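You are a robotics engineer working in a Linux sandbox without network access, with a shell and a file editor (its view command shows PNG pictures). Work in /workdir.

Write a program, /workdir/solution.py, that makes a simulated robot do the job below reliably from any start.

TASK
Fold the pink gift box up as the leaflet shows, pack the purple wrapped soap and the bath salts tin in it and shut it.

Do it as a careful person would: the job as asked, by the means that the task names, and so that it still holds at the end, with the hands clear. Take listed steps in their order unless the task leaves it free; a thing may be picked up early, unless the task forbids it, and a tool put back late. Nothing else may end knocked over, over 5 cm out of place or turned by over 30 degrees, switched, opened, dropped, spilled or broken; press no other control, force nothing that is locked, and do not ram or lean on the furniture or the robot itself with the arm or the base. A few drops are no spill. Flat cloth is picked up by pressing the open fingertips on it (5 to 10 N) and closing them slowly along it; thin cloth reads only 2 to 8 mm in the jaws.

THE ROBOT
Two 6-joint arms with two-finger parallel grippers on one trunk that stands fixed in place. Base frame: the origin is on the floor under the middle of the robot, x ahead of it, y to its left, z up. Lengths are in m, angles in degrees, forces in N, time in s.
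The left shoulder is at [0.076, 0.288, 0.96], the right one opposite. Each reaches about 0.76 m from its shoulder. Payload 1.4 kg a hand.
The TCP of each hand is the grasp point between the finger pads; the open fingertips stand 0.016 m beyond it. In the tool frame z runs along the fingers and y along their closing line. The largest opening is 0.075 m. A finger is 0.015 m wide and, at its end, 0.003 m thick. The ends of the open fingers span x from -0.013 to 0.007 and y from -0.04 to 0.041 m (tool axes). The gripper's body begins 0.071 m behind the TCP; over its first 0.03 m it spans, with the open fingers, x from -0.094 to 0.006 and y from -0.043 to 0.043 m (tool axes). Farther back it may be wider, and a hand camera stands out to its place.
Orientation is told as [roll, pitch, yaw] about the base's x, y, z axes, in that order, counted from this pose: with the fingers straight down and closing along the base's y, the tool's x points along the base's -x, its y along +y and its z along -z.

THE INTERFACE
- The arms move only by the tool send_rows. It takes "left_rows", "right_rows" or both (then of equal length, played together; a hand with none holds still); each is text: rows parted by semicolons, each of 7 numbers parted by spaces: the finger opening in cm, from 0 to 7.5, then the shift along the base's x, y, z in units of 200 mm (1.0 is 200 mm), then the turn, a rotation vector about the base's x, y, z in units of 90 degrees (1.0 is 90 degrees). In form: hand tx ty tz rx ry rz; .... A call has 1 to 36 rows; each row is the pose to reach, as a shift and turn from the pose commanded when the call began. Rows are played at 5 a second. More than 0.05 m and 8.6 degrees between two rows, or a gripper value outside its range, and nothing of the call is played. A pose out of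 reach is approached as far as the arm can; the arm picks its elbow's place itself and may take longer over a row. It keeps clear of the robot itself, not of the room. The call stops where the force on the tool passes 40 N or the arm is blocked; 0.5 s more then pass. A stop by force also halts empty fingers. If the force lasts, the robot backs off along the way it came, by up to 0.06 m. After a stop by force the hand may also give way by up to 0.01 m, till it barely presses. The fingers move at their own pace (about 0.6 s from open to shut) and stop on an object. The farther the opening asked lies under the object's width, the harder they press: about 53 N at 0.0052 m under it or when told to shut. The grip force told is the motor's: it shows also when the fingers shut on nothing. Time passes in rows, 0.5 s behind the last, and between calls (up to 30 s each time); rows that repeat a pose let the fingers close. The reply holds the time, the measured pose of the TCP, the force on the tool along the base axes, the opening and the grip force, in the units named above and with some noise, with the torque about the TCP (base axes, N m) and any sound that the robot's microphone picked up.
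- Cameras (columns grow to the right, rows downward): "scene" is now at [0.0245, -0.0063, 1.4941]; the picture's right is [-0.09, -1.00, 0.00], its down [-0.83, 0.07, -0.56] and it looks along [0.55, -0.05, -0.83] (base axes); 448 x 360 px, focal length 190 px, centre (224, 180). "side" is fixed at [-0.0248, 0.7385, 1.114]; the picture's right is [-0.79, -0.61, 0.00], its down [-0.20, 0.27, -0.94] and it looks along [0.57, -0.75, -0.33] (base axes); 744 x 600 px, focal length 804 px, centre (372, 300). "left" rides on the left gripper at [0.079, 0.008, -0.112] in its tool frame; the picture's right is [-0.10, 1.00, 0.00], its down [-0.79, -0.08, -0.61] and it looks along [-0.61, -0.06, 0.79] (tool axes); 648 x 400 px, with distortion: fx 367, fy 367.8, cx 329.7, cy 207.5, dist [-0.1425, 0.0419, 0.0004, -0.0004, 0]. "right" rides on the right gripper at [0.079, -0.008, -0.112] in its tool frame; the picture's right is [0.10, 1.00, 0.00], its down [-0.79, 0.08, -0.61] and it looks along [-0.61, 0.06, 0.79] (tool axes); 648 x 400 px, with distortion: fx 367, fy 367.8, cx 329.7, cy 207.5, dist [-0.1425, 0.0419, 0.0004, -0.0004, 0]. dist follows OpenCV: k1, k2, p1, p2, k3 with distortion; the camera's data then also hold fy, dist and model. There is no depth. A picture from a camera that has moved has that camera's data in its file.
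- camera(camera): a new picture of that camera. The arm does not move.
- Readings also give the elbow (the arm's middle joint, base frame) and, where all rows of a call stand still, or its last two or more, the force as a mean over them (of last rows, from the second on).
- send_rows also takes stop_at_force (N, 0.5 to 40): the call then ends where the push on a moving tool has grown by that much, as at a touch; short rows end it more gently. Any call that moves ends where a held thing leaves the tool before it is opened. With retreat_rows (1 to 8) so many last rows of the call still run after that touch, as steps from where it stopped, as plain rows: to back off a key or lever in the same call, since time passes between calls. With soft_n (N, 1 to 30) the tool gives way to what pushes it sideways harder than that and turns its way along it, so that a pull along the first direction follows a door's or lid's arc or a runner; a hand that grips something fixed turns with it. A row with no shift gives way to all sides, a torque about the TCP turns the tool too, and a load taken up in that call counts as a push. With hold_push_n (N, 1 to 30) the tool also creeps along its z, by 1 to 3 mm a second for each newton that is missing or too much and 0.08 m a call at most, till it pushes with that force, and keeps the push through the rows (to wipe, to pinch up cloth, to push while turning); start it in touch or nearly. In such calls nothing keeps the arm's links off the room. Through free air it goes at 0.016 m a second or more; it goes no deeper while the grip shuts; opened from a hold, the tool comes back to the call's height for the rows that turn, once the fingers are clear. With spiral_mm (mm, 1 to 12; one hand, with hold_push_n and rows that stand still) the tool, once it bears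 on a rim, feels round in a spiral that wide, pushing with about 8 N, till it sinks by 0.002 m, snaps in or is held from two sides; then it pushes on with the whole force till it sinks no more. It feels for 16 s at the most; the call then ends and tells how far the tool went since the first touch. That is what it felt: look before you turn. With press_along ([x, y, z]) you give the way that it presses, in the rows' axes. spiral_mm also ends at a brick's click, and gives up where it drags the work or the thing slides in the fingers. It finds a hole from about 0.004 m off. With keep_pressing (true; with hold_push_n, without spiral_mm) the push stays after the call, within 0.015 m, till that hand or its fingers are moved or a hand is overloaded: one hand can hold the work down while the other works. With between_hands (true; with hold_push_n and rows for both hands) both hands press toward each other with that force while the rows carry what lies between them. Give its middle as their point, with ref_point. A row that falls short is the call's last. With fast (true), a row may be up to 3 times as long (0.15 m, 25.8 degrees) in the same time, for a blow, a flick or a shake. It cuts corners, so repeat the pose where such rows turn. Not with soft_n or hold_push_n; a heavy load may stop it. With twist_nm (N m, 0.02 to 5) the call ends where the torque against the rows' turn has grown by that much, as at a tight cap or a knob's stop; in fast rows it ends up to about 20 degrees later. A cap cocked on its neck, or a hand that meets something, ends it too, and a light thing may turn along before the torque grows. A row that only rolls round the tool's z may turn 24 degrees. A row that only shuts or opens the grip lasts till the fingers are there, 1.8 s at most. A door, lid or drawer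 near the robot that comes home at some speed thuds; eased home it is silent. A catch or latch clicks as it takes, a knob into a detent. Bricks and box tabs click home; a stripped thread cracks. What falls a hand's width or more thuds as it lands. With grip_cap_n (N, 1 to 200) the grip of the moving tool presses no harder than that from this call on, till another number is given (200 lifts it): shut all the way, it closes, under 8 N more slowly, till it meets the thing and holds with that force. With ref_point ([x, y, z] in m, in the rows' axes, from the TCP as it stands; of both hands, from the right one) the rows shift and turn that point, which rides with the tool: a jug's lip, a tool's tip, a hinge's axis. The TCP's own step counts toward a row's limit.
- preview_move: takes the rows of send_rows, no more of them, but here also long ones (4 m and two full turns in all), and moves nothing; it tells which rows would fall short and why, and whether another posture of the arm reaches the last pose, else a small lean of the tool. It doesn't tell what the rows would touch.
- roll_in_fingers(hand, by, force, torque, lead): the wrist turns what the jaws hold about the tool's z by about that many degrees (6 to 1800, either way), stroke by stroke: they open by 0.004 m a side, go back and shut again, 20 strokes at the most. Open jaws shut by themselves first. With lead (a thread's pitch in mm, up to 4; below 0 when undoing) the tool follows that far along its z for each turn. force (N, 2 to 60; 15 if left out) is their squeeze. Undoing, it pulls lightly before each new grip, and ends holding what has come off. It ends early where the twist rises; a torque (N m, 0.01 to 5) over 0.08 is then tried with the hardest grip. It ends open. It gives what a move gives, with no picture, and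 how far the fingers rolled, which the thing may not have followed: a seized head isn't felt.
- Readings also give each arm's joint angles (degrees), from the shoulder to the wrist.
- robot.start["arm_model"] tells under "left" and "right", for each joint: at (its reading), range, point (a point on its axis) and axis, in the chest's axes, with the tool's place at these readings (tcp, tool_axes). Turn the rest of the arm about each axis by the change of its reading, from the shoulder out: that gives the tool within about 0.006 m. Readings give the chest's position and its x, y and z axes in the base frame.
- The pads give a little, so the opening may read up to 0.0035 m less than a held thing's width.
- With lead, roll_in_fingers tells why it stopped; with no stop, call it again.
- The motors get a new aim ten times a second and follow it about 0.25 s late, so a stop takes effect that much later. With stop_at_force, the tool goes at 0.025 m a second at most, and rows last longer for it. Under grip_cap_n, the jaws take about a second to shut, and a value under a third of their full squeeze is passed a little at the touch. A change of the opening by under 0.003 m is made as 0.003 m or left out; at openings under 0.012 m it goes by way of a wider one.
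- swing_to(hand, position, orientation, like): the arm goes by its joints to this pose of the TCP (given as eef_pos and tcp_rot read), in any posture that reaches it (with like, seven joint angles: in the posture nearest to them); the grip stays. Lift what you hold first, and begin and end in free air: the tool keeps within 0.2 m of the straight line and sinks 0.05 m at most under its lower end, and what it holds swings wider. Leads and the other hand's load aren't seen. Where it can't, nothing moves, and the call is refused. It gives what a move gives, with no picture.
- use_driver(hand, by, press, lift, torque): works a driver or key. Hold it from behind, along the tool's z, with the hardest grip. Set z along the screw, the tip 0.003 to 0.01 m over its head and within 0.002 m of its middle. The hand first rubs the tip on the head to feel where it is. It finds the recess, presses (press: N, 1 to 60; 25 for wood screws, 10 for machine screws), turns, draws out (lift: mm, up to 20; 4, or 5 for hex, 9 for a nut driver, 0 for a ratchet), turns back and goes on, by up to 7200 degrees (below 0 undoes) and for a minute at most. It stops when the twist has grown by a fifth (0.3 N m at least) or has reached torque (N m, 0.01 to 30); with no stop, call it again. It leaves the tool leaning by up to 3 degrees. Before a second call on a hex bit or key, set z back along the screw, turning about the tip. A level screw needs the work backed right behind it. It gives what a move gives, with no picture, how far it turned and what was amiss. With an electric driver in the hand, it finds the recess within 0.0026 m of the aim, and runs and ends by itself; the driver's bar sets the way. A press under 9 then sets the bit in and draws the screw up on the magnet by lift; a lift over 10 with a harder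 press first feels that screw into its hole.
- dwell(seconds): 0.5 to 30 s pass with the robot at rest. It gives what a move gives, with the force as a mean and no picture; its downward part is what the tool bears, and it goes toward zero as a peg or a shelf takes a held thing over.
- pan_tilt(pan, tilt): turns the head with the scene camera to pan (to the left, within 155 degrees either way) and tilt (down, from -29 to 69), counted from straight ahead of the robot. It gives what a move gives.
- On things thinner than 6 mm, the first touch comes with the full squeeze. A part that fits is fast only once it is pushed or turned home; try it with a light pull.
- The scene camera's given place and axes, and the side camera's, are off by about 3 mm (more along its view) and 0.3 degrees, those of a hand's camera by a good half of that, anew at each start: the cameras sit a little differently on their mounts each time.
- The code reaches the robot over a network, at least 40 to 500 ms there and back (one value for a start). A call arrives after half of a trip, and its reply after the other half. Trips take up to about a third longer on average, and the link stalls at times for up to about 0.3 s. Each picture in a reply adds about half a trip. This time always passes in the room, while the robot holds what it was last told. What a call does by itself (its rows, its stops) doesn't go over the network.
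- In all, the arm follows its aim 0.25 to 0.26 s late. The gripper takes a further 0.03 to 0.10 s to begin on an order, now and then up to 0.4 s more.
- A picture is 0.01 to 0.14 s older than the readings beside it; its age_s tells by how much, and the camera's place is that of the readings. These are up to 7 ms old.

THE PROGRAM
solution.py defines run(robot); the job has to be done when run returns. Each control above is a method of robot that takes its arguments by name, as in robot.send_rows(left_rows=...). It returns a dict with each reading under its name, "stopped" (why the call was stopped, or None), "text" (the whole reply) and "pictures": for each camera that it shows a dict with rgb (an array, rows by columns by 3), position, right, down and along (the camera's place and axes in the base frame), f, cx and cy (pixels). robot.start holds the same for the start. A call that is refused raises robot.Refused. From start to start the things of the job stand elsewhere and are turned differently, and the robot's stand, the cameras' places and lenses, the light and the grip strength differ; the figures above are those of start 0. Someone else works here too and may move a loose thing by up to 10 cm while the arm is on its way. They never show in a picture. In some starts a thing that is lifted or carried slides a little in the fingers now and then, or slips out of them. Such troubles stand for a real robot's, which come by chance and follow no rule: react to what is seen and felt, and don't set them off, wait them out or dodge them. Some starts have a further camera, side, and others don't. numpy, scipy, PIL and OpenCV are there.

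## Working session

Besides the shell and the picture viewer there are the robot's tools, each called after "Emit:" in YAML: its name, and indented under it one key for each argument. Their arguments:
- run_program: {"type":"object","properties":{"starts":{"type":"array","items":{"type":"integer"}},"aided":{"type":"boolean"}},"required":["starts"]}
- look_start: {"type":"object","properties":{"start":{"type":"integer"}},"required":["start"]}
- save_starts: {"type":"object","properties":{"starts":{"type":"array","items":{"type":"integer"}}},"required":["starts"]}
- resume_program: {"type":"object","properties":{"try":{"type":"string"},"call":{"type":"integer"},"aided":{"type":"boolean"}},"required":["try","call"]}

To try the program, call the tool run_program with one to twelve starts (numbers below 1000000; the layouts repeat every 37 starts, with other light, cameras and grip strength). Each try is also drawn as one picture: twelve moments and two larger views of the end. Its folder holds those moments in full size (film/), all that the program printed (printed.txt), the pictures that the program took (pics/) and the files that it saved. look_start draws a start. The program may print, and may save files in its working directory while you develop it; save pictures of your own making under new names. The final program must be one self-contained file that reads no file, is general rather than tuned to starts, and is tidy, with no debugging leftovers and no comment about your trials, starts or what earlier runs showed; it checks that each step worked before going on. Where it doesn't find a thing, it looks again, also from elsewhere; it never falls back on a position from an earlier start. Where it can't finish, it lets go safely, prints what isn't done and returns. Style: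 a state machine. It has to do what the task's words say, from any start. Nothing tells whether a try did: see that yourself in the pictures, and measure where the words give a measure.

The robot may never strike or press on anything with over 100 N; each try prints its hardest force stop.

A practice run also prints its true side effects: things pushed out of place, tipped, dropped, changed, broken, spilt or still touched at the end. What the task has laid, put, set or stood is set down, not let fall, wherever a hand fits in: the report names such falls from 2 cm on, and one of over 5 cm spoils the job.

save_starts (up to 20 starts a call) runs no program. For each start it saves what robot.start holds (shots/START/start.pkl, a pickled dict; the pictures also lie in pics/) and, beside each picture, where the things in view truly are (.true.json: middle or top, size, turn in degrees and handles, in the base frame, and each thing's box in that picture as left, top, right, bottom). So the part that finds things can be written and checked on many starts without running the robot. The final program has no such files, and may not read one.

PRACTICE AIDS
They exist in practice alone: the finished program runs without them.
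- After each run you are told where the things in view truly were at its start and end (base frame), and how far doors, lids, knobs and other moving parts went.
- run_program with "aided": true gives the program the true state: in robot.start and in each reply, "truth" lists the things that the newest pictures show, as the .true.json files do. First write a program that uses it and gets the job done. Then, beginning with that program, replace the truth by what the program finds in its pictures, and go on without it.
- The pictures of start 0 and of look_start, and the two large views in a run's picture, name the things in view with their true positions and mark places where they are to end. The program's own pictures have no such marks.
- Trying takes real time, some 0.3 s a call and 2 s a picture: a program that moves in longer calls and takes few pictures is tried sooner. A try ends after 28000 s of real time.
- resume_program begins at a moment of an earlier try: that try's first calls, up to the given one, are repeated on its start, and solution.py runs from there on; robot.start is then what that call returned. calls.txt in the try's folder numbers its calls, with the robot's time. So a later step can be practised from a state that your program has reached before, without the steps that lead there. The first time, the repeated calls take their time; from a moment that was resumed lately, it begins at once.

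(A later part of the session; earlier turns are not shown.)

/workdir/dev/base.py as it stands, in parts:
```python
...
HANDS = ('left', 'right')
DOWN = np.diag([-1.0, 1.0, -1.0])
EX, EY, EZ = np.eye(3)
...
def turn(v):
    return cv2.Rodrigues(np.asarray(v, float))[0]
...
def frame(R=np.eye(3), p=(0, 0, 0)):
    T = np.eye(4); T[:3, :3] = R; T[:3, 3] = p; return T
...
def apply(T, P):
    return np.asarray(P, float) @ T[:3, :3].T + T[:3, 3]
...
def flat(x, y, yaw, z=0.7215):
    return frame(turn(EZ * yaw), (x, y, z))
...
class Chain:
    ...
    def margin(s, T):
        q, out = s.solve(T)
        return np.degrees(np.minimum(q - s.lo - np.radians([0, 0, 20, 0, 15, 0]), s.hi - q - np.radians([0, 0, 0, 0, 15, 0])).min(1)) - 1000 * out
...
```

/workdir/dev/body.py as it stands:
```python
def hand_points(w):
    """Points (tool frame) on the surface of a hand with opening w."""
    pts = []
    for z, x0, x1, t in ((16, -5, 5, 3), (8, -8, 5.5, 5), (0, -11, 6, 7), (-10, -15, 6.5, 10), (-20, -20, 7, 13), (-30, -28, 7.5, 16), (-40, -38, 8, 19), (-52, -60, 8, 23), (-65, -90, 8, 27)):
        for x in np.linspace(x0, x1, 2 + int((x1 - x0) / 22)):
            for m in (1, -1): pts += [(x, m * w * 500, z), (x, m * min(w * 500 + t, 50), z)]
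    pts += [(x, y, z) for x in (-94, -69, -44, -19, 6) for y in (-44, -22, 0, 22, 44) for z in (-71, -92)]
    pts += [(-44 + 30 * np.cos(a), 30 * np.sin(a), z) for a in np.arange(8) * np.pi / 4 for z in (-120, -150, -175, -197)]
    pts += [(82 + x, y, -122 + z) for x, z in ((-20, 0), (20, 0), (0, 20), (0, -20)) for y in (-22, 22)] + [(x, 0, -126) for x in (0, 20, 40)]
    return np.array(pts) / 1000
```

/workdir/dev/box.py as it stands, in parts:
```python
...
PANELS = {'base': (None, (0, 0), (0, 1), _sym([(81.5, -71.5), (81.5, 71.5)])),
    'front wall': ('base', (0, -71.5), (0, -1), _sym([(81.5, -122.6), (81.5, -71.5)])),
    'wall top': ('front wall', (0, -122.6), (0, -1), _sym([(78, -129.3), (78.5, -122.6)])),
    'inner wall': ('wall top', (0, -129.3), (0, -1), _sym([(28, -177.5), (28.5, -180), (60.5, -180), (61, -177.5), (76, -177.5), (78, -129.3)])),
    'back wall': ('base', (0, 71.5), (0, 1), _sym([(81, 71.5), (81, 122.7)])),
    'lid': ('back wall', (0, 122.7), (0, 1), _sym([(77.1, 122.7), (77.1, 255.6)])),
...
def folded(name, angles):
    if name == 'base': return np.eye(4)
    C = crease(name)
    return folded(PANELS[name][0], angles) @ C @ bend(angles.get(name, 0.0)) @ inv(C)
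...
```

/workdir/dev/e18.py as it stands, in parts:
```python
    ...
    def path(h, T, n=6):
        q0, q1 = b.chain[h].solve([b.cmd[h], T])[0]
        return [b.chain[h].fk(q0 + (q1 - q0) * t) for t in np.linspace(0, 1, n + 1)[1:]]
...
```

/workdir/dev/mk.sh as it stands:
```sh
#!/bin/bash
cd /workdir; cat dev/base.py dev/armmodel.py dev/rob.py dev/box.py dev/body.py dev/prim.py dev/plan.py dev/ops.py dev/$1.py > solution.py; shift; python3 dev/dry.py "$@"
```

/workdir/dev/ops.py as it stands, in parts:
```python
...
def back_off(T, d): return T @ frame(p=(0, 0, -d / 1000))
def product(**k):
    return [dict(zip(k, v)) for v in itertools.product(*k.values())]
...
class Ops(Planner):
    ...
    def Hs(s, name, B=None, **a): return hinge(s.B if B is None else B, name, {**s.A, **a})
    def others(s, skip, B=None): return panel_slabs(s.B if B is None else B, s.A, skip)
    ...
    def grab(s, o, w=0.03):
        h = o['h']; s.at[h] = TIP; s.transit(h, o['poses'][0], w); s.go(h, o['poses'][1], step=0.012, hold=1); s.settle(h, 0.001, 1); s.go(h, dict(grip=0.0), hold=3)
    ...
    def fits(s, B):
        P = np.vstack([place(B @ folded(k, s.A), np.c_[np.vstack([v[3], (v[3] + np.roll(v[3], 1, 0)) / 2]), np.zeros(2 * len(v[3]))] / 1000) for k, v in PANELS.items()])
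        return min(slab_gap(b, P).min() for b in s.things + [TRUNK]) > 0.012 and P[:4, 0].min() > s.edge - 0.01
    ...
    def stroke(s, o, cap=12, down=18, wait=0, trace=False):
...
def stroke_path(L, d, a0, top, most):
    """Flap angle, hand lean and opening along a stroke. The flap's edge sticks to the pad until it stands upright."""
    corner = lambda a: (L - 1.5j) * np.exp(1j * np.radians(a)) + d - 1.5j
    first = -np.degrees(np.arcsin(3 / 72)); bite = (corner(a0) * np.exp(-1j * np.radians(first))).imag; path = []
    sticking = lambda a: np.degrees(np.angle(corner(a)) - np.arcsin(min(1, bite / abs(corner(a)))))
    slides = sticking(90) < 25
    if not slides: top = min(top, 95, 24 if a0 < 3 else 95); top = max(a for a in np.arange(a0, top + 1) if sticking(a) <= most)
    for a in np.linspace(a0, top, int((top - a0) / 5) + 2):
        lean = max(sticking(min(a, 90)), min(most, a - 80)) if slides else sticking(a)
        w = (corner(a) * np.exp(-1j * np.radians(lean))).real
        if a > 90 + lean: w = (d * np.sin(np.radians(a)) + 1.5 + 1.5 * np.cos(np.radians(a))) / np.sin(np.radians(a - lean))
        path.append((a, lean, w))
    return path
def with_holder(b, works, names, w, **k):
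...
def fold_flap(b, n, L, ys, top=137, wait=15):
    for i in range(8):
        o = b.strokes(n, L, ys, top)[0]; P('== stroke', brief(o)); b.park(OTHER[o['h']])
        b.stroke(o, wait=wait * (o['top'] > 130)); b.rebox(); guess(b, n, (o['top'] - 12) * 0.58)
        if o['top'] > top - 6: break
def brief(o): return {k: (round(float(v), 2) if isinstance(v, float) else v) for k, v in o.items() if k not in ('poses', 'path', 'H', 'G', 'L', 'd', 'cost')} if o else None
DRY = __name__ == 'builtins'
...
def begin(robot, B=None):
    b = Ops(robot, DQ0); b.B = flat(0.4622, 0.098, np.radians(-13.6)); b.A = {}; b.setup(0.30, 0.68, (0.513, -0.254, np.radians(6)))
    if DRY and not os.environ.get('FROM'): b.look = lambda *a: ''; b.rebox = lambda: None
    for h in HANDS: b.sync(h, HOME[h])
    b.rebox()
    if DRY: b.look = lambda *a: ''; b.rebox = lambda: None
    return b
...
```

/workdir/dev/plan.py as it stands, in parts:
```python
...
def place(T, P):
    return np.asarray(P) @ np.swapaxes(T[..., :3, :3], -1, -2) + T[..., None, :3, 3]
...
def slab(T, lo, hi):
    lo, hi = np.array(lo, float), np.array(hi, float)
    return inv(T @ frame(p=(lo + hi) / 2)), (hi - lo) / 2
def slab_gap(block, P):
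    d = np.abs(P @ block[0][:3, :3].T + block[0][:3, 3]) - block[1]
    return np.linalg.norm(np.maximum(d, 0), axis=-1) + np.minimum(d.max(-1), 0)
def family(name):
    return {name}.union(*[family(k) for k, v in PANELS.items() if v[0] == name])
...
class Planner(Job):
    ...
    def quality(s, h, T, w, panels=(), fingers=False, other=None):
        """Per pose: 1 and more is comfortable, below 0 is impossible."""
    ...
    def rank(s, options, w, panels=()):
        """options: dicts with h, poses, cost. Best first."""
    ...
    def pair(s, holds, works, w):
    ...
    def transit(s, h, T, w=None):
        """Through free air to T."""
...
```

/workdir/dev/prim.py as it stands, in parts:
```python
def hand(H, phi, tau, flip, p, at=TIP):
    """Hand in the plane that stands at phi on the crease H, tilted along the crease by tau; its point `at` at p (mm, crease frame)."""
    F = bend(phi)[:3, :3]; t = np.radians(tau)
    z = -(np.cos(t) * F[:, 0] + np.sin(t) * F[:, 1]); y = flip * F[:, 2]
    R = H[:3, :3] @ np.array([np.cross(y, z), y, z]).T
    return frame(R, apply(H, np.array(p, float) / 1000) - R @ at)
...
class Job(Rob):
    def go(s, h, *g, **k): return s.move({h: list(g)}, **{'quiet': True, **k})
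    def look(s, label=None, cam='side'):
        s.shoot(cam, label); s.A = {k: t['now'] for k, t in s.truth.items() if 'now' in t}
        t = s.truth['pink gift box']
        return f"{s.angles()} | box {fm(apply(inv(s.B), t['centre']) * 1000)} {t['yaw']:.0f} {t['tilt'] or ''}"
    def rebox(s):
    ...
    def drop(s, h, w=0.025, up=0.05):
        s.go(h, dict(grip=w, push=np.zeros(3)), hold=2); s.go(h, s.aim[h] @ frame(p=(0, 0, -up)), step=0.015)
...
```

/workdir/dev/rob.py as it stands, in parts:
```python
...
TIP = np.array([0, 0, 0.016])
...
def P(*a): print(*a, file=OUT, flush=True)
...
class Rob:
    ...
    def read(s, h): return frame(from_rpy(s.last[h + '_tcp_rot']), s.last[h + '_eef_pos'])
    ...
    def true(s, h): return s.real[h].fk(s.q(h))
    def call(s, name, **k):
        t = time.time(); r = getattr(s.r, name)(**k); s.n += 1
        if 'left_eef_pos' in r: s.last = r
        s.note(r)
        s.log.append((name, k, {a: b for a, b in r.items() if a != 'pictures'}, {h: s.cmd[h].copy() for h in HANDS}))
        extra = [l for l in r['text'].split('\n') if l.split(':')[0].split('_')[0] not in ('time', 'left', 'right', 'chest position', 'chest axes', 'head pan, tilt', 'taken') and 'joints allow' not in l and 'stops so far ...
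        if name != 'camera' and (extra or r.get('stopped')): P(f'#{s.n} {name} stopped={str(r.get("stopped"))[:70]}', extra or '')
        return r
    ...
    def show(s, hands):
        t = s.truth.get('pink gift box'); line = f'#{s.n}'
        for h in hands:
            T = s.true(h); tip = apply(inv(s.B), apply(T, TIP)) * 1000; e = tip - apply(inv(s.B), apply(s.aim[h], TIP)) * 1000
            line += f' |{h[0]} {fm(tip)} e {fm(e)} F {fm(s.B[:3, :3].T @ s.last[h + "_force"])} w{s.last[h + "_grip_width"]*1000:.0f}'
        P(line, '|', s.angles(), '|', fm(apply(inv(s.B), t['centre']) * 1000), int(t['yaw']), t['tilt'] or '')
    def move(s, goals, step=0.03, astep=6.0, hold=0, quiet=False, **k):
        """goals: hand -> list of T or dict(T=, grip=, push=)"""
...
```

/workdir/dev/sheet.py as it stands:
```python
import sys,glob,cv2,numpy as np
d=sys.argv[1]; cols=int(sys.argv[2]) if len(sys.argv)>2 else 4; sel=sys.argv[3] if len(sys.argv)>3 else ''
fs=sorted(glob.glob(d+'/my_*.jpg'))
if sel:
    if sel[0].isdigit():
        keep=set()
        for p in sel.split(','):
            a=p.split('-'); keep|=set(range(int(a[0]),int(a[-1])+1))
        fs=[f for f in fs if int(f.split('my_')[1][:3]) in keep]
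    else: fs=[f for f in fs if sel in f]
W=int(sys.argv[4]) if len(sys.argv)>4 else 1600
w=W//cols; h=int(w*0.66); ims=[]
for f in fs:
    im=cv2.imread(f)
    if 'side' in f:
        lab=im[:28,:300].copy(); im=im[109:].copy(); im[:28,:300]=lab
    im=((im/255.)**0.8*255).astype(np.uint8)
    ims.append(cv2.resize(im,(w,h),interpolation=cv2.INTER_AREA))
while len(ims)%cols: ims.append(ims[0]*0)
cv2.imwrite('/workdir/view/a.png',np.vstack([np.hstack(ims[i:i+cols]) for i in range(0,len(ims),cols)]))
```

```bash
cd /workdir; cat >> dev/ops.py <<'E'
FINGER = np.array([(-71, -94, 8, 29), (-65, -90, 8, 27), (-52, -60, 8, 23), (-40, -38, 8, 19), (-30, -28, 7.5, 16), (-20, -20, 7, 13), (-10, -15, 6.5, 10), (0, -11, 6, 7), (8, -8, 5.5, 5), (16, -5, 5, 3)]).T / 1000
def hand_gap(Q, w):
    x, y, z = Q[..., 0], np.abs(Q[..., 1]), Q[..., 2]; m = np.maximum; x0, x1, t = (np.interp(z, FINGER[0], f) for f in FINGER[1:])
    fingers = m(m((x0 - x) * np.interp(z, (-0.05, -0.02), (0.5, 0.9)), x - x1), m(m(w / 2 - y, y - np.minimum(w / 2 + t, 0.05)), m(z - 0.016, -0.075 - z)))
    body = m(m(np.abs(x + 0.044) - 0.05, y - 0.044), np.abs(z + 0.083) - 0.012)
    motor = m(np.hypot(x + 0.044, y) - 0.03, np.abs(z + 0.145) - 0.052)
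    camera = m(m(np.abs(x - 0.082) - 0.02, y - 0.022), np.abs(z + 0.122) - 0.02)
    return np.minimum(np.minimum(fingers, body), np.minimum(motor, camera))
def rim(name, step=9):
    p = np.array(PANELS[name][3], float)
    pts = np.vstack([np.linspace(a, b, int(np.hypot(*(b - a)) / step) + 2)[1:] for a, b in zip(p, np.roll(p, -1, 0))]); return np.c_[pts, np.zeros(len(pts))] / 1000
RIM = {k: rim(k) for k in PANELS}
def box_room(T, w, B, A, touch=(), skip=()):
    names = [k for k in PANELS if k not in skip]; F = {k: B @ folded(k, A) for k in names}
    Pn = np.vstack([apply(F[k], RIM[k]) for k in names]); soft = np.concatenate([[k in touch] * len(RIM[k]) for k in names])
    Q = (Pn - T[:, None, :3, 3]) @ T[:, :3, :3]
    need = lambda z, soft: np.where(soft, np.interp(z, (-0.06, -0.015, 0.0), (0.005, -0.002, -0.008)), np.interp(z, (-0.06, 0), (0.007, 0.002)))
    room = ((hand_gap(Q, w) - 0.0015 - need(Q[..., 2], soft)) / 0.006).min(1)
    H = hand_points(w); W = place(T, H)
    for k in names:
        if 'wing' not in k: v = PANELS[k][3]; room = np.minimum(room, ((slab_gap(slab(F[k], np.r_[np.min(v, 0), -1.5] / 1000, np.r_[np.max(v, 0), 1.5] / 1000), W) - need(H[:, 2], k in touch)) / 0.006).min(1))
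    return room
POSTURES = [(lean, turn(np.radians(lean) * np.array([-np.sin(az), np.cos(az), 0])) @ turn(EZ * roll) @ DOWN) for lean in (0, 14, 28, 40, 52) for az in np.arange(16 if lean else 1) * np.pi / 8 for roll in np.arange(12) * np.pi / 6]
def spot(B, A, name, x, y, off=0): return apply(B @ folded(name, A), np.array([x, y, -4.5 - off]) / 1000)
def pushes(b, keys, B, touch, hands=HANDS, spins=None, keep=40, skip=()):
    """keys: (angles, tip). spins: per key rotation vector of the hand."""
    out = []; lean = np.array([p[0] for p in POSTURES]); R0 = np.array([p[1] for p in POSTURES])
    for h in hands:
        for spin in spins or [np.zeros((len(keys), 3))]:
            T = np.tile(np.eye(4), (len(keys), len(R0), 1, 1))
            for i, (A, p) in enumerate(keys): T[i, :, :3, :3] = turn(spin[i]) @ R0; T[i, :, :3, 3] = p - T[i, :, :3, :3] @ TIP
            room = np.min([b.real[h].margin(t) for t in T], 0) / 10; ok = np.flatnonzero(room > 0)
            for i, (A, p) in enumerate(keys):
                if len(ok): room[ok] = np.minimum(room[ok], b.quality(h, T[i, ok], 0.0)); ok = ok[room[ok] > 0]
                if len(ok): room[ok] = np.minimum(room[ok], box_room(T[i, ok], 0.0, B, {**b.A, **A}, touch, skip)); ok = ok[room[ok] > 0]
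            out += [dict(h=h, poses=list(T[:, j]), lean=lean[j], room=room[j], score=min(room[j], 1) + 0.05 * min(room[j], 3) - lean[j] / 300) for j in ok]
    return sorted(out, key=lambda o: -o['score']) or [dict(h='left', room=-1, score=-9)]
def servo(b, goals, tol=0.002, n=6, gain=0.1, most=8):
    """Corrects the pushes until the tips are at their aims."""
    for i in range(n):
        e = {h: apply(b.aim[h], TIP) - apply(b.true(h), TIP) for h in goals}
        if max(np.linalg.norm(v) for v in e.values()) < tol: break
        b.move({h: [dict(push=np.clip(b.push[h] + 1000 * gain * e[h], -most, most))] for h in goals}, quiet=True)
def flap_keys(b, B):
    a0 = b.A.get('lid flap', 30); As = [{'back wall': 66 * t, 'lid': 46 * t, 'lid flap': a0 + 6 * (t > 0)} for t in np.linspace(0, 1, 6)]
    p0 = apply(B, np.array([0, 255.6 + 42.4 * np.cos(np.radians(a0)) - 12, 5]) / 1000); d = B[:3, 1] * 0.03
    return [({}, p0 + d + EZ * 0.05), ({}, p0 + d), ({}, p0)] + [(A, spot(B, A, 'lid flap', 0, 255.6 + 20)) for A in As[1:]]
def wall_keys(b, B, x):
    a0, l0 = b.A['back wall'], b.A.get('lid', 0); As = [{'back wall': a, 'lid': l0 + 8 * (a - a0) / 50} for a in np.linspace(a0, 91, 5)]; p = spot(B, As[0], 'lid', x, 137, 10)
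    return [({}, p + B[:3, 0] * np.sign(x) * 0.06 + EZ * 0.02), ({}, p)] + [(A, spot(B, A, 'lid', x, 137)) for A in As]
def front_holds(b, B):
    opts = product(h=HANDS, flip=(1, -1), tau=(-40, -20, 0, 20, 40), y=(-40, 0, 40))
    for o in opts:
        T = hand(b.Hs('front wall', B), 90, o['tau'], o['flip'], (-3.3, o['y'], 25)); o.update(poses=[back_off(T, 50), T], cost=abs(o['tau']) / 200)
    return b.rank(opts, 0.03, b.others(family('front wall') | {'left front ear', 'right front ear'}, B))
E
cat > dev/e32.py <<'E'
def work(robot):
    b = begin(robot); A0 = dict(b.A)
    for yaw in (-60, -30, 0, 30, 150, 180, 210):
        row = []
        for x, y in ((0.40, 0.0), (0.40, 0.12), (0.47, 0.0), (0.47, 0.12), (0.43, 0.25)):
            B = flat(x, y, np.radians(yaw)); t = time.time(); b.A = dict(A0); fits = b.fits(B); H = front_holds(b, B)
            s1 = b.pair(H, pushes(b, flap_keys(b, B), B, (), skip={'lid flap'}), 0.0)[0]; b.A.update({'back wall': 34, 'lid': 22})
            s2 = max(b.pair(H, pushes(b, wall_keys(b, B, x), B, family('back wall')), 0.0)[0] for x in (-65, 65))
            row.append(f"{'' if fits else 'X'}{s1:.1f}/{s2:.1f}")
        P('==', yaw, row, round(time.time() - t, 1))
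E
FROM=043_start0:484 dev/mk.sh e32 2>&1 | tail -14
```

```text
== -60 ['X1.2/1.5', 'X2.0/1.1', 'X-9.0/1.2', 'X-9.0/1.0', '1.4/-9.0'] 0.5
== -30 ['2.2/1.2', '2.1/1.2', 'X2.1/1.2', 'X1.9/1.2', '-9.0/-9.0'] 0.8
== 0 ['2.2/1.1', '1.5/1.6', '2.1/1.2', '1.8/1.1', '1.4/1.0'] 1.1
== 30 ['2.1/1.2', '1.9/1.1', '2.1/1.0', '2.1/1.1', '2.0/-9.0'] 1.1
== 150 ['X2.1/-9.0', '2.1/1.1', 'X2.1/-9.0', '2.1/-9.0', '2.0/1.0'] 0.9
== 180 ['X1.7/-9.0', '1.2/-9.0', 'X-9.0/-9.0', 'X-9.0/-9.0', '2.1/-9.0'] 1.1
== 210 ['X-9.0/-9.0', '2.0/1.2', 'X-9.0/-9.0', 'X1.6/-9.0', '2.1/1.2'] 0.8
rows 0
```

```bash
cd /workdir; cat > dev/e33.py <<'E'
def work(robot):
    b = begin(robot); B = b.B
    sc, a, o = b.pair(front_holds(b, B), pushes(b, flap_keys(b, B), B, (), skip={'lid flap'}), 0.0); P('== pair', round(sc, 2), brief(a), brief(o)); g, h = a['h'], o['h']
    b.grab(a); b.go(g, dict(push=-10 * EZ)); b.transit(h, o['poses'][0], 0.0); b.go(h, *o['poses'][1:3], step=0.012); P('under', b.look('under'))
    for T in o['poses'][3:]: b.go(h, T, step=0.012); b.show([h]); P(b.look('curl'))
    b.call('dwell', seconds=8); b.go(h, *o['poses'][-2:3:-1], step=0.02); b.go(h, frame(p=B[:3, 1] * 0.05 + EZ * 0.03) @ b.aim[h]); P('free', b.look('free')); b.rebox(); B = b.B
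    if DRY: b.A.update({'back wall': 34, 'lid': 22})
    opts = sorted([o for x in (-65, 65) for o in pushes(b, wall_keys(b, B, x), B, family('back wall'), [h])], key=lambda o: -o['score'])
    sc, a, o = b.pair([a], opts, 0.0); P('== pair', round(sc, 2), brief(o))
    b.transit(h, o['poses'][0], 0.0); b.go(h, *o['poses'][1:3], step=0.012); P('behind', b.look('behind'))
    for i, T in enumerate(o['poses'][3:]):
        b.go(h, dict(T=T, push=-B[:3, 1] * (i + 1) * 0.6), step=0.008, hold=1); b.show([h]); P(b.look('up'))
    servo(b, [h]); b.show([h]); P(b.push[h].round(1), b.look('up')); b.call('dwell', seconds=15)
    b.go(h, dict(push=0 * EZ), *o['poses'][-2::-1], step=0.015); P('free', b.look('free')); b.drop(g); b.rebox(); b.look('end')
E
FROM=043_start0:484 dev/mk.sh e33 2>&1 | tail -14
```

```text
== pair 1.6 {'h': 'right', 'flip': 1, 'tau': -20, 'y': 40, 'room': 2.53, 'score': 1.03} {'h': 'left', 'lean': np.int64(14), 'room': 1.63, 'score': 1.03}
== pair 1.11 {'h': 'left', 'lean': np.int64(52), 'room': 0.24, 'score': 0.08}
rows 194
```

Emit:
resume_program:
  try: "043_start0"
  call: 484
  aided: true

```text
start 0: the program crashed; ended at 915 s after 28 calls; force stops 0; side effects: wj gift front is still touched; wj gift inner is still touched; picture: runs/044_start0/film.png
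truly, at the start (base frame, m): pink gift box middle [0.462, 0.098, 0.721], turned -14.0 degrees; purple wrapped soap middle [0.556, -0.25, 0.734], turned -80.0 degrees; pink gift box inside top [0.463, 0.1, 0.723], turned -14.0 degrees; bath salts tin middle [0.47, -0.258, 0.734], turned -84.0 degrees; pink gift box left side middle [0.358, 0.124, 0.721], turned to -0.0 degrees (shut 90.0, open 0.0); pink gift box left front ear middle [0.335, 0.029, 0.721], turned to -0.0 degrees (shut 90.0, open 0.0); pink gift box front wall middle [0.439, 0.004, 0.721], turned to -0.0 degrees (shut 90.0, open 0.0); pink gift box left back ear middle [0.381, 0.218, 0.721], turned to 0.0 degrees (shut 90.0, open 0.0); pink gift box wall top middle [0.432, -0.024, 0.721], turned to -0.0 degrees (shut 90.0, open 0.0); pink gift box inner wall middle [0.426, -0.052, 0.721], turned to -0.0 degrees (shut 90.0, open 0.0); pink gift box back wall middle [0.485, 0.193, 0.721], turned to -0.0 degrees (shut 90.0, open 0.0); pink gift box right side middle [0.566, 0.073, 0.721], turned to -0.0 degrees (shut 90.0, open 0.0); pink gift box right front ear middle [0.543, -0.021, 0.721], turned to -0.0 degrees (shut 90.0, open 0.0); pink gift box left lid wing middle [0.414, 0.308, 0.721], turned to 0.0 degrees (shut 90.0, open 0.0); pink gift box lid middle [0.507, 0.282, 0.721], turned to 0.0 degrees (shut 90.0, open 0.0); pink gift box right back ear middle [0.589, 0.167, 0.721], turned to 0.0 degrees (shut 90.0, open 0.0)
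truly, at the end (base frame, m): pink gift box middle [0.449, 0.104, 0.722], turned 8.0 degrees; purple wrapped soap middle [0.556, -0.25, 0.734], turned -80.0 degrees; pink gift box inside top [0.449, 0.106, 0.723], turned 8.0 degrees; bath salts tin middle [0.47, -0.258, 0.734], turned -84.0 degrees; pink gift box right front ear middle [0.51, 0.043, 0.747], turned to 89.6 degrees (shut 90.0, open 0.0); pink gift box wall top middle [0.458, 0.037, 0.773], turned to 90.3 degrees (shut 90.0, open 0.0); pink gift box inner wall middle [0.458, 0.04, 0.747], turned to 90.3 degrees (shut 90.0, open 0.0); pink gift box front wall middle [0.459, 0.033, 0.747], turned to 89.8 degrees (shut 90.0, open 0.0); pink gift box right side middle [0.53, 0.115, 0.747], turned to 89.3 degrees (shut 90.0, open 0.0); pink gift box left side middle [0.368, 0.093, 0.747], turned to 89.3 degrees (shut 90.0, open 0.0); pink gift box lid flap middle [0.414, 0.369, 0.765], turned to 31.2 degrees (shut 90.0, open 0.0); pink gift box right back ear middle [0.493, 0.188, 0.748], turned to 71.6 degrees (shut 90.0, open 0.0); pink gift box left back ear middle [0.386, 0.17, 0.748], turned to 80.2 degrees (shut 90.0, open 0.0); pink gift box back wall middle [0.436, 0.201, 0.722], turned to -0.9 degrees (shut 90.0, open 0.0); pink gift box lid middle [0.425, 0.29, 0.736], turned to 13.3 degrees (shut 90.0, open 0.0); pink gift box left lid wing middle [0.332, 0.279, 0.746], turned to 30.6 degrees (shut 90.0, open 0.0)
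truly, parts that move: pink gift box left side turns from 90 (shut) to 0 (open) degrees: -0 at the start, -0 to 89.3 on the way, 89.3 at the end; pink gift box left front ear turns from 90 (shut) to 0 (open) degrees: -0 at the start, -0 to -0 on the way, -0 at the end; pink gift box front wall turns from 90 (shut) to 0 (open) degrees: -0 at the start, -0 to 90.4 on the way, 89.8 at the end; pink gift box left back ear turns from 90 (shut) to 0 (open) degrees: 0 at the start, 0 to 80.2 on the way, 80.2 at the end; pink gift box wall top turns from 90 (shut) to 0 (open) degrees: -0 at the start, -0 to 90.4 on the way, 90.3 at the end; pink gift box inner wall turns from 90 (shut) to 0 (open) degrees: -0 at the start, -0 to 90.3 on the way, 90.3 at the end; pink gift box back wall turns from 90 (shut) to 0 (open) degrees: -0 at the start, -1.9 to 9.7 on the way, -0.9 at the end; pink gift box right side turns from 90 (shut) to 0 (open) degrees: -0 at the start, -0 to 89.3 on the way, 89.3 at the end
Traceback (most recent call last):
  File "solution.py", line 633, in run
    try: work(robot)
         ~~~~^^^^^^^
  File "solution.py", line 728, in work
    b.transit(h, o['poses'][0], 0.0); b.go(h, *o['poses'][1:3], step=0.012); P('behind', b.look('behind'))
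                 ~^^^^^^^^^
TypeError: 'NoneType' object is not subscriptable
```

```bash
cd /workdir; R=$(ls -d runs/* | tail -1); echo $R; cat $R/out.txt | tail -n +3 | sed -E 's/ (fw|iw|wt|ls|rs|lfe|rfe)=[0-9]+//g' | cut -c1-190; tail -1 $R/calls.txt; python3 dev/sheet.py $R 4
```

```text
runs/044_start0
box [0.4493 0.103  7.0485] lbe=80 llw=31 lf=31 rbe=71 rlw=22
== pair 1.6 {'h': 'right', 'flip': 1, 'tau': -20, 'y': 40, 'room': 2.53, 'score': 1.03} {'h': 'left', 'lean': np.int64(14), 'room': 1.63, 'score': 1.03}
under lbe=80 llw=31 lf=32 rbe=71 rlw=22 | box 0,1,0 7 
#13 |l -1,267,76 e -1,9,-2 F -1,1,0 w0 | lbe=80 llw=31 lid=10 lf=50 rbe=71 rlw=22 | 0,1,0 8 
bw=9 lbe=80 llw=31 lid=10 lf=50 rbe=71 rlw=22 | box 0,1,0 8 
#15 |l -1,224,133 e -1,5,-3 F 0,2,-2 w0 | bw=10 lbe=80 llw=31 lid=33 lf=44 rbe=71 rlw=22 | 0,1,0 8 1
bw=10 lbe=80 llw=31 lid=33 lf=44 rbe=71 rlw=22 | box 0,1,0 8 1
#17 |l -1,166,174 e -1,4,-1 F 0,1,-2 w0 | lbe=80 llw=31 lid=13 lf=31 rbe=72 rlw=22 | 0,1,0 8 
fw=90 lbe=80 llw=31 lid=13 lf=31 rbe=72 rlw=22 | box 0,1,0 8 
#19 |l -1,96,190 e -1,1,-2 F -2,1,-1 w0 | lbe=80 llw=31 lid=13 lf=31 rbe=72 rlw=22 | 0,1,0 8 
fw=90 lbe=80 llw=31 lid=13 lf=31 rbe=72 rlw=22 | box 0,1,0 8 
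#21 |l 1,29,183 e 1,1,-1 F -4,2,-2 w0 | lbe=80 llw=31 lid=13 lf=31 rbe=72 rlw=22 | 0,1,0 8 
fw=90 lbe=80 llw=31 lid=13 lf=31 rbe=72 rlw=22 | box 0,1,0 8 
free lbe=80 llw=31 lid=13 lf=31 rbe=72 rlw=22 | box 0,1,0 8 
box [0.4494 0.1042 7.568 ] lbe=80 llw=31 lid=13 lf=31 rbe=72 rlw=22
== pair -9 None
512 915.0 s camera
```

View /workdir/view/a.png

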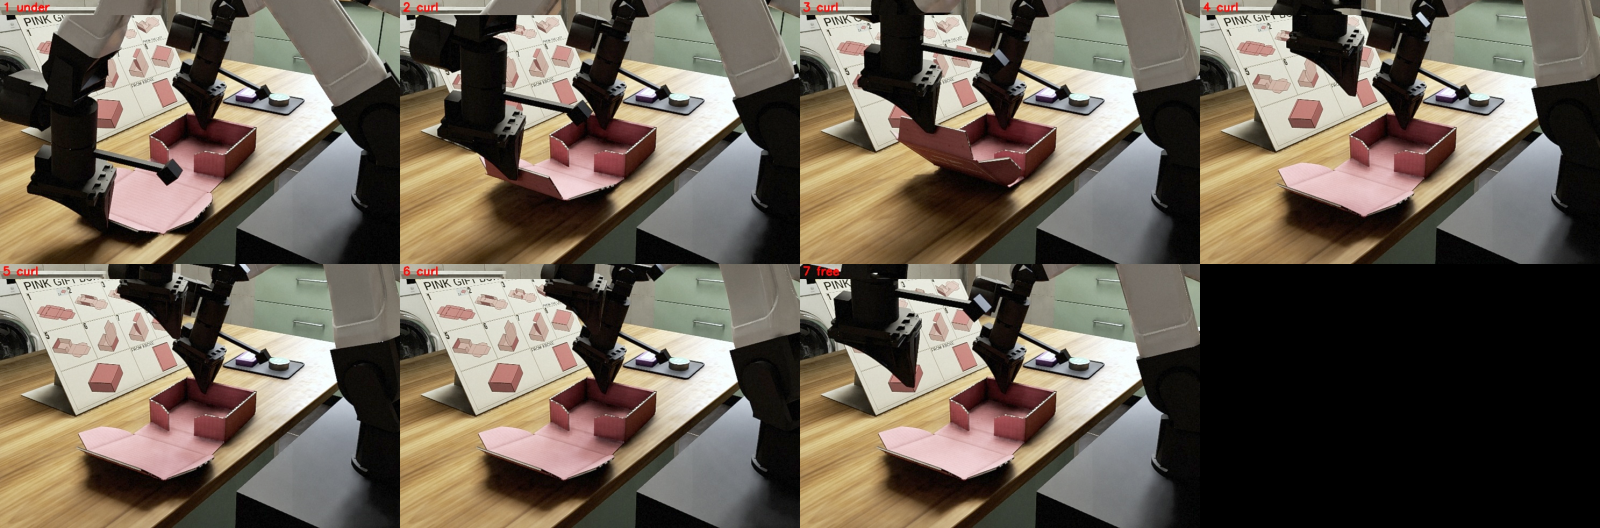

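```bash
cd /workdir; python3 - <<'E'
s=open('dev/ops.py').read()
s=s.replace("""        path.append((a, lean, w))
    return path""","""        if a > 100 and (corner(a) * np.exp(-1j * np.radians(lean))).real < 7: break
        path.append((a, lean, w))
    return path""")
s=s.replace("b.stroke(o, wait=wait * (o['top'] > 130))","b.stroke(o, wait=wait * (o['top'] > top - 6), trace=o['top'] > 140)")
open('dev/ops.py','w').write(s)
E
cat > dev/e34.py <<'E'
def work(robot):
    b = begin(robot)
    for n, top in (('left lid wing', 168), ('right lid wing', 160)): fold_flap(b, n, 43.4, (-15, 0, 15), top)
    b.call('dwell', seconds=30); b.rebox()
E
FROM=043_start0:484 dev/mk.sh e34 2>&1 | tail -14
```

```text
== stroke {'h': 'left', 'flip': 1, 'tau': 0, 'y': 0, 'lean': 35, 'a0': 30.6, 'top': 95.6, 'room': 2.11, 'score': -1.79}
== stroke {'h': 'left', 'flip': 1, 'tau': 0, 'y': 0, 'lean': 35, 'a0': 48.49, 'top': 158.04, 'room': 1.47, 'score': 0.68}
== stroke {'h': 'left', 'flip': -1, 'tau': 0, 'y': 0, 'lean': 35, 'a0': 84.7, 'top': 168.0, 'room': 1.25, 'score': 1.06}
== stroke {'h': 'left', 'flip': -1, 'tau': 0, 'y': 0, 'lean': 42, 'a0': 22.2, 'top': 95.2, 'room': 2.17, 'score': -1.53}
== stroke {'h': 'left', 'flip': -1, 'tau': 0, 'y': 0, 'lean': 35, 'a0': 48.26, 'top': 160.0, 'room': 2.05, 'score': 1.1}
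rows 416
```

Emit:
resume_program:
  try: "043_start0"
  call: 484
  aided: true

```text
start 0: the program ran to its end; ended at 1054 s after 94 calls; force stops 0; side effects: none; picture: runs/045_start0/film.png
truly, at the start (base frame, m): pink gift box middle [0.462, 0.098, 0.721], turned -14.0 degrees; purple wrapped soap middle [0.556, -0.25, 0.734], turned -80.0 degrees; pink gift box inside top [0.463, 0.1, 0.723], turned -14.0 degrees; bath salts tin middle [0.47, -0.258, 0.734], turned -84.0 degrees; pink gift box left side middle [0.358, 0.124, 0.721], turned to -0.0 degrees (shut 90.0, open 0.0); pink gift box left front ear middle [0.335, 0.029, 0.721], turned to -0.0 degrees (shut 90.0, open 0.0); pink gift box front wall middle [0.439, 0.004, 0.721], turned to -0.0 degrees (shut 90.0, open 0.0); pink gift box left back ear middle [0.381, 0.218, 0.721], turned to 0.0 degrees (shut 90.0, open 0.0); pink gift box wall top middle [0.432, -0.024, 0.721], turned to -0.0 degrees (shut 90.0, open 0.0); pink gift box inner wall middle [0.426, -0.052, 0.721], turned to -0.0 degrees (shut 90.0, open 0.0); pink gift box back wall middle [0.485, 0.193, 0.721], turned to -0.0 degrees (shut 90.0, open 0.0); pink gift box right side middle [0.566, 0.073, 0.721], turned to -0.0 degrees (shut 90.0, open 0.0); pink gift box right front ear middle [0.543, -0.021, 0.721], turned to -0.0 degrees (shut 90.0, open 0.0); pink gift box left lid wing middle [0.414, 0.308, 0.721], turned to 0.0 degrees (shut 90.0, open 0.0); pink gift box lid middle [0.507, 0.282, 0.721], turned to 0.0 degrees (shut 90.0, open 0.0); pink gift box right back ear middle [0.589, 0.167, 0.721], turned to 0.0 degrees (shut 90.0, open 0.0)
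truly, at the end (base frame, m): pink gift box middle [0.415, 0.09, 0.722], turned 12.0 degrees; purple wrapped soap middle [0.556, -0.25, 0.734], turned -80.0 degrees; pink gift box inside top [0.414, 0.091, 0.723], turned 12.0 degrees; bath salts tin middle [0.47, -0.258, 0.734], turned -84.0 degrees; pink gift box right lid wing middle [0.452, 0.294, 0.741], turned to 88.6 degrees (shut 90.0, open 0.0); pink gift box lid middle [0.376, 0.275, 0.721], turned to 0.0 degrees (shut 90.0, open 0.0); pink gift box lid flap middle [0.359, 0.358, 0.732], turned to 31.3 degrees (shut 90.0, open 0.0); pink gift box right back ear middle [0.453, 0.177, 0.747], turned to 71.2 degrees (shut 90.0, open 0.0); pink gift box back wall middle [0.395, 0.185, 0.722], turned to -0.0 degrees (shut 90.0, open 0.0); pink gift box left lid wing middle [0.302, 0.263, 0.741], turned to 95.6 degrees (shut 90.0, open 0.0); pink gift box left back ear middle [0.347, 0.15, 0.747], turned to 80.2 degrees (shut 90.0, open 0.0); pink gift box right side middle [0.495, 0.106, 0.747], turned to 89.2 degrees (shut 90.0, open 0.0); pink gift box left side middle [0.334, 0.073, 0.747], turned to 89.2 degrees (shut 90.0, open 0.0); pink gift box right front ear middle [0.48, 0.033, 0.747], turned to 89.6 degrees (shut 90.0, open 0.0); pink gift box wall top middle [0.428, 0.023, 0.773], turned to 90.3 degrees (shut 90.0, open 0.0); pink gift box inner wall middle [0.428, 0.026, 0.747], turned to 88.9 degrees (shut 90.0, open 0.0)
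truly, parts that move: pink gift box left side turns from 90 (shut) to 0 (open) degrees: -0 at the start, -0 to 89.3 on the way, 89.2 at the end; pink gift box left front ear turns from 90 (shut) to 0 (open) degrees: -0 at the start, -0 to -0 on the way, -0 at the end; pink gift box front wall turns from 90 (shut) to 0 (open) degrees: -0 at the start, -0 to 89.4 on the way, 89.4 at the end; pink gift box left back ear turns from 90 (shut) to 0 (open) degrees: 0 at the start, 0 to 80.2 on the way, 80.2 at the end; pink gift box wall top turns from 90 (shut) to 0 (open) degrees: -0 at the start, -0 to 90.4 on the way, 90.3 at the end; pink gift box inner wall turns from 90 (shut) to 0 (open) degrees: -0 at the start, -0 to 88.9 on the way, 88.9 at the end; pink gift box back wall turns from 90 (shut) to 0 (open) degrees: -0 at the start, -0.1 to -0 on the way, -0 at the end; pink gift box right side turns from 90 (shut) to 0 (open) degrees: -0 at the start, -0 to 89.3 on the way, 89.2 at the end
```

```bash
cd /workdir; R=$(ls -d runs/* | tail -1); echo $R; cat $R/out.txt | tail -n +3 | sed -E 's/ ?(fw|iw|wt|ls|rs|lfe|rfe|lbe|rbe)=[0-9]+//g' | cut -c1-190; tail -1 $R/calls.txt
```

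```text
runs/045_start0
box [0.4493 0.103  7.0485] llw=31 lf=31 rlw=22
== stroke {'h': 'left', 'flip': 1, 'tau': 0, 'y': 0, 'lean': 35, 'a0': 30.6, 'top': 95.6, 'room': 2.11, 'score': -1.79}
down [-26.9  -0.2  -0.3] [47.3  0.1 -3.2]
squeeze [-25.7  -1.6  -0.5] [34.4 -1.5 -2.6] 3.3
lift [95.6 30.5 44.9] [-28.9  -0.8   0.5] [ 2.3 -0.9 18.3] 0.036 0.0 llw=105 lf=31 rlw=22 | box 0,0,0 7 
free llw=54 lf=31 rlw=22 | box 0,0,0 7 
box [0.449  0.1029 7.1009] llw=54 lf=31 rlw=22
== stroke {'h': 'left', 'flip': 1, 'tau': 0, 'y': 0, 'lean': 35, 'a0': 54.2, 'top': 163.05, 'room': 1.39, 'score': 0.87}
down [-40.9   0.8  -0.4] [33.3  0.6 -3.1]
squeeze [-38.9  -1.3  -0.7] [28.4 -1.3 -2.8] 0.1
lift [83.9  6.6 52.7] [-39.6  -0.9  -0.4] [12.5 -0.9  6.1] 0.0525 0.0 llw=85 lf=31 rlw=22 | box -2,-1,0 7 
lift [113.6  33.6  43.3] [-43.4  -0.7   0.5] [-7.8 -0.7 23.9] 0.0426 0.0 llw=116 lf=31 rlw=22 | box -2,-1,0 7 
lift [138.3  35.   29.2] [-42.4  -0.6   0.4] [-19.1  -0.8  16.6] 0.0284 0.0 llw=139 lf=31 rlw=22 | box -2,-1,0 7 
lift [163.1  35.   15.7] [-40.8  -0.4   0.4] [-28.2  -0.5   9.3] 0.0155 0.0 llw=160 lf=31 rlw=22 | box -2,-1,0 7 
free llw=96 lf=31 rlw=22 | box -2,-1,0 7 
box [0.4471 0.1022 7.2132] llw=96 lf=31 rlw=22
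== stroke {'h': 'left', 'flip': -1, 'tau': 0, 'y': 0, 'lean': 42, 'a0': 22.2, 'top': 95.2, 'room': 2.11, 'score': -1.54}
down [-24.8  -0.8  -1.4] [48.7 -1.  -3.8]
squeeze [-23.6  -2.3  -0.4] [41.1 -2.5 -2.5] 11.2
#44 send_rows stopped=stopped in row 17 (left hand): the arm was blocked (hand on something  
lift [95.2 39.7 45.9] [-13.3  -2.9   8.8] [13.5 -2.2 33.2] 0.0363 1.1 llw=96 lf=31 rlw=67 | box -9,-2,0 8 1
free llw=96 lf=31 rlw=34 | box -14,-4,0 9 
box [ 0.4355  0.0975 10.2212] llw=96 lf=31 rlw=34
== stroke {'h': 'left', 'flip': -1, 'tau': 0, 'y': 0, 'lean': 35, 'a0': 34.1, 'top': 150.32, 'room': 1.78, 'score': 0.7}
#51 |l 104,202,62 e -5,-1,-7 F 5,-1,-2 w74 | llw=96 lf=31 rlw=34 | -2,0,0 9 
down [-28.8  -2.6  -1.4] [45.1 -2.7 -3.7]
squeeze [-26.6  -4.3  -0.4] [40.1 -4.6 -2.3] 0.1
lift [63.2 12.4 59.1] [-26.6  -4.7   0.1] [32.5 -4.7 14.1] 0.0607 0.0 llw=96 lf=31 rlw=52 | box 0,-1,0 9 
lift [92.2 24.5 45.9] [-25.7  -5.    0. ] [15.5 -4.9 19.5] 0.0455 0.0 llw=96 lf=31 rlw=64 | box -4,-2,0 11 
lift [121.3  35.   29.3] [-27.1  -6.2   1.1] [-1.1 -5.3 19.7] 0.032 11.1 llw=96 lf=31 rlw=68 | box -11,-5,0 12 
#64 send_rows stopped=stopped in row 8 (left hand): the held thing left the tool; the comman 
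lift [150.3  35.   17.5] [-27.2  -4.8   6.4] [-13.1  -4.4  16.9] 0.0175 2.4 llw=96 lf=31 rlw=101 | box -20,-4,0 12 1
free llw=96 lf=31 rlw=51 | box -22,-4,0 12 
box [ 0.4139  0.0896 11.5605] llw=96 lf=31 rlw=51
== stroke {'h': 'left', 'flip': -1, 'tau': 0, 'y': 0, 'lean': 35, 'a0': 50.6, 'top': 160.0, 'room': 1.17, 'score': 1.06}
#71 |l 104,208,63 e -5,2,-7 F 0,1,0 w74 | llw=96 lf=31 rlw=51 | 0,0,0 12 
down [-38.3  -1.9  -1.1] [35.3 -1.8 -3.8]
squeeze [-35.8  -3.6  -0.2] [31.8 -4.  -2.1] 0.1
lift [80.4  8.  53.9] [-35.   -3.9   0.1] [17.5 -3.7  8.5] 0.0531 0.0 llw=96 lf=31 rlw=72 | box 1,0,0 12 
lift [110.3  30.3  42.8] [-40.4  -2.2  -0.8] [-3.8 -2.1 20.1] 0.0422 0.0 llw=96 lf=31 rlw=103 | box 1,0,0 12 
lift [135.1  35.   29.1] [-40.5  -2.3  -1.7] [-16.9  -2.2  14.6] 0.0287 0.0 llw=96 lf=31 rlw=122 | box 1,0,0 12 
lift [160.   35.   16.8] [-38.5  -2.4  -1.5] [-25.   -2.3   8. ] 0.0165 0.0 llw=96 lf=31 rlw=148 | box 1,0,0 12 
free llw=96 lf=31 rlw=89 | box 1,0,0 12 
box [ 0.4146  0.0898 11.6635] llw=96 lf=31 rlw=89
box [ 0.4146  0.0898 11.6635] llw=96 lf=31 rlw=89
578 1053.7 s camera
```

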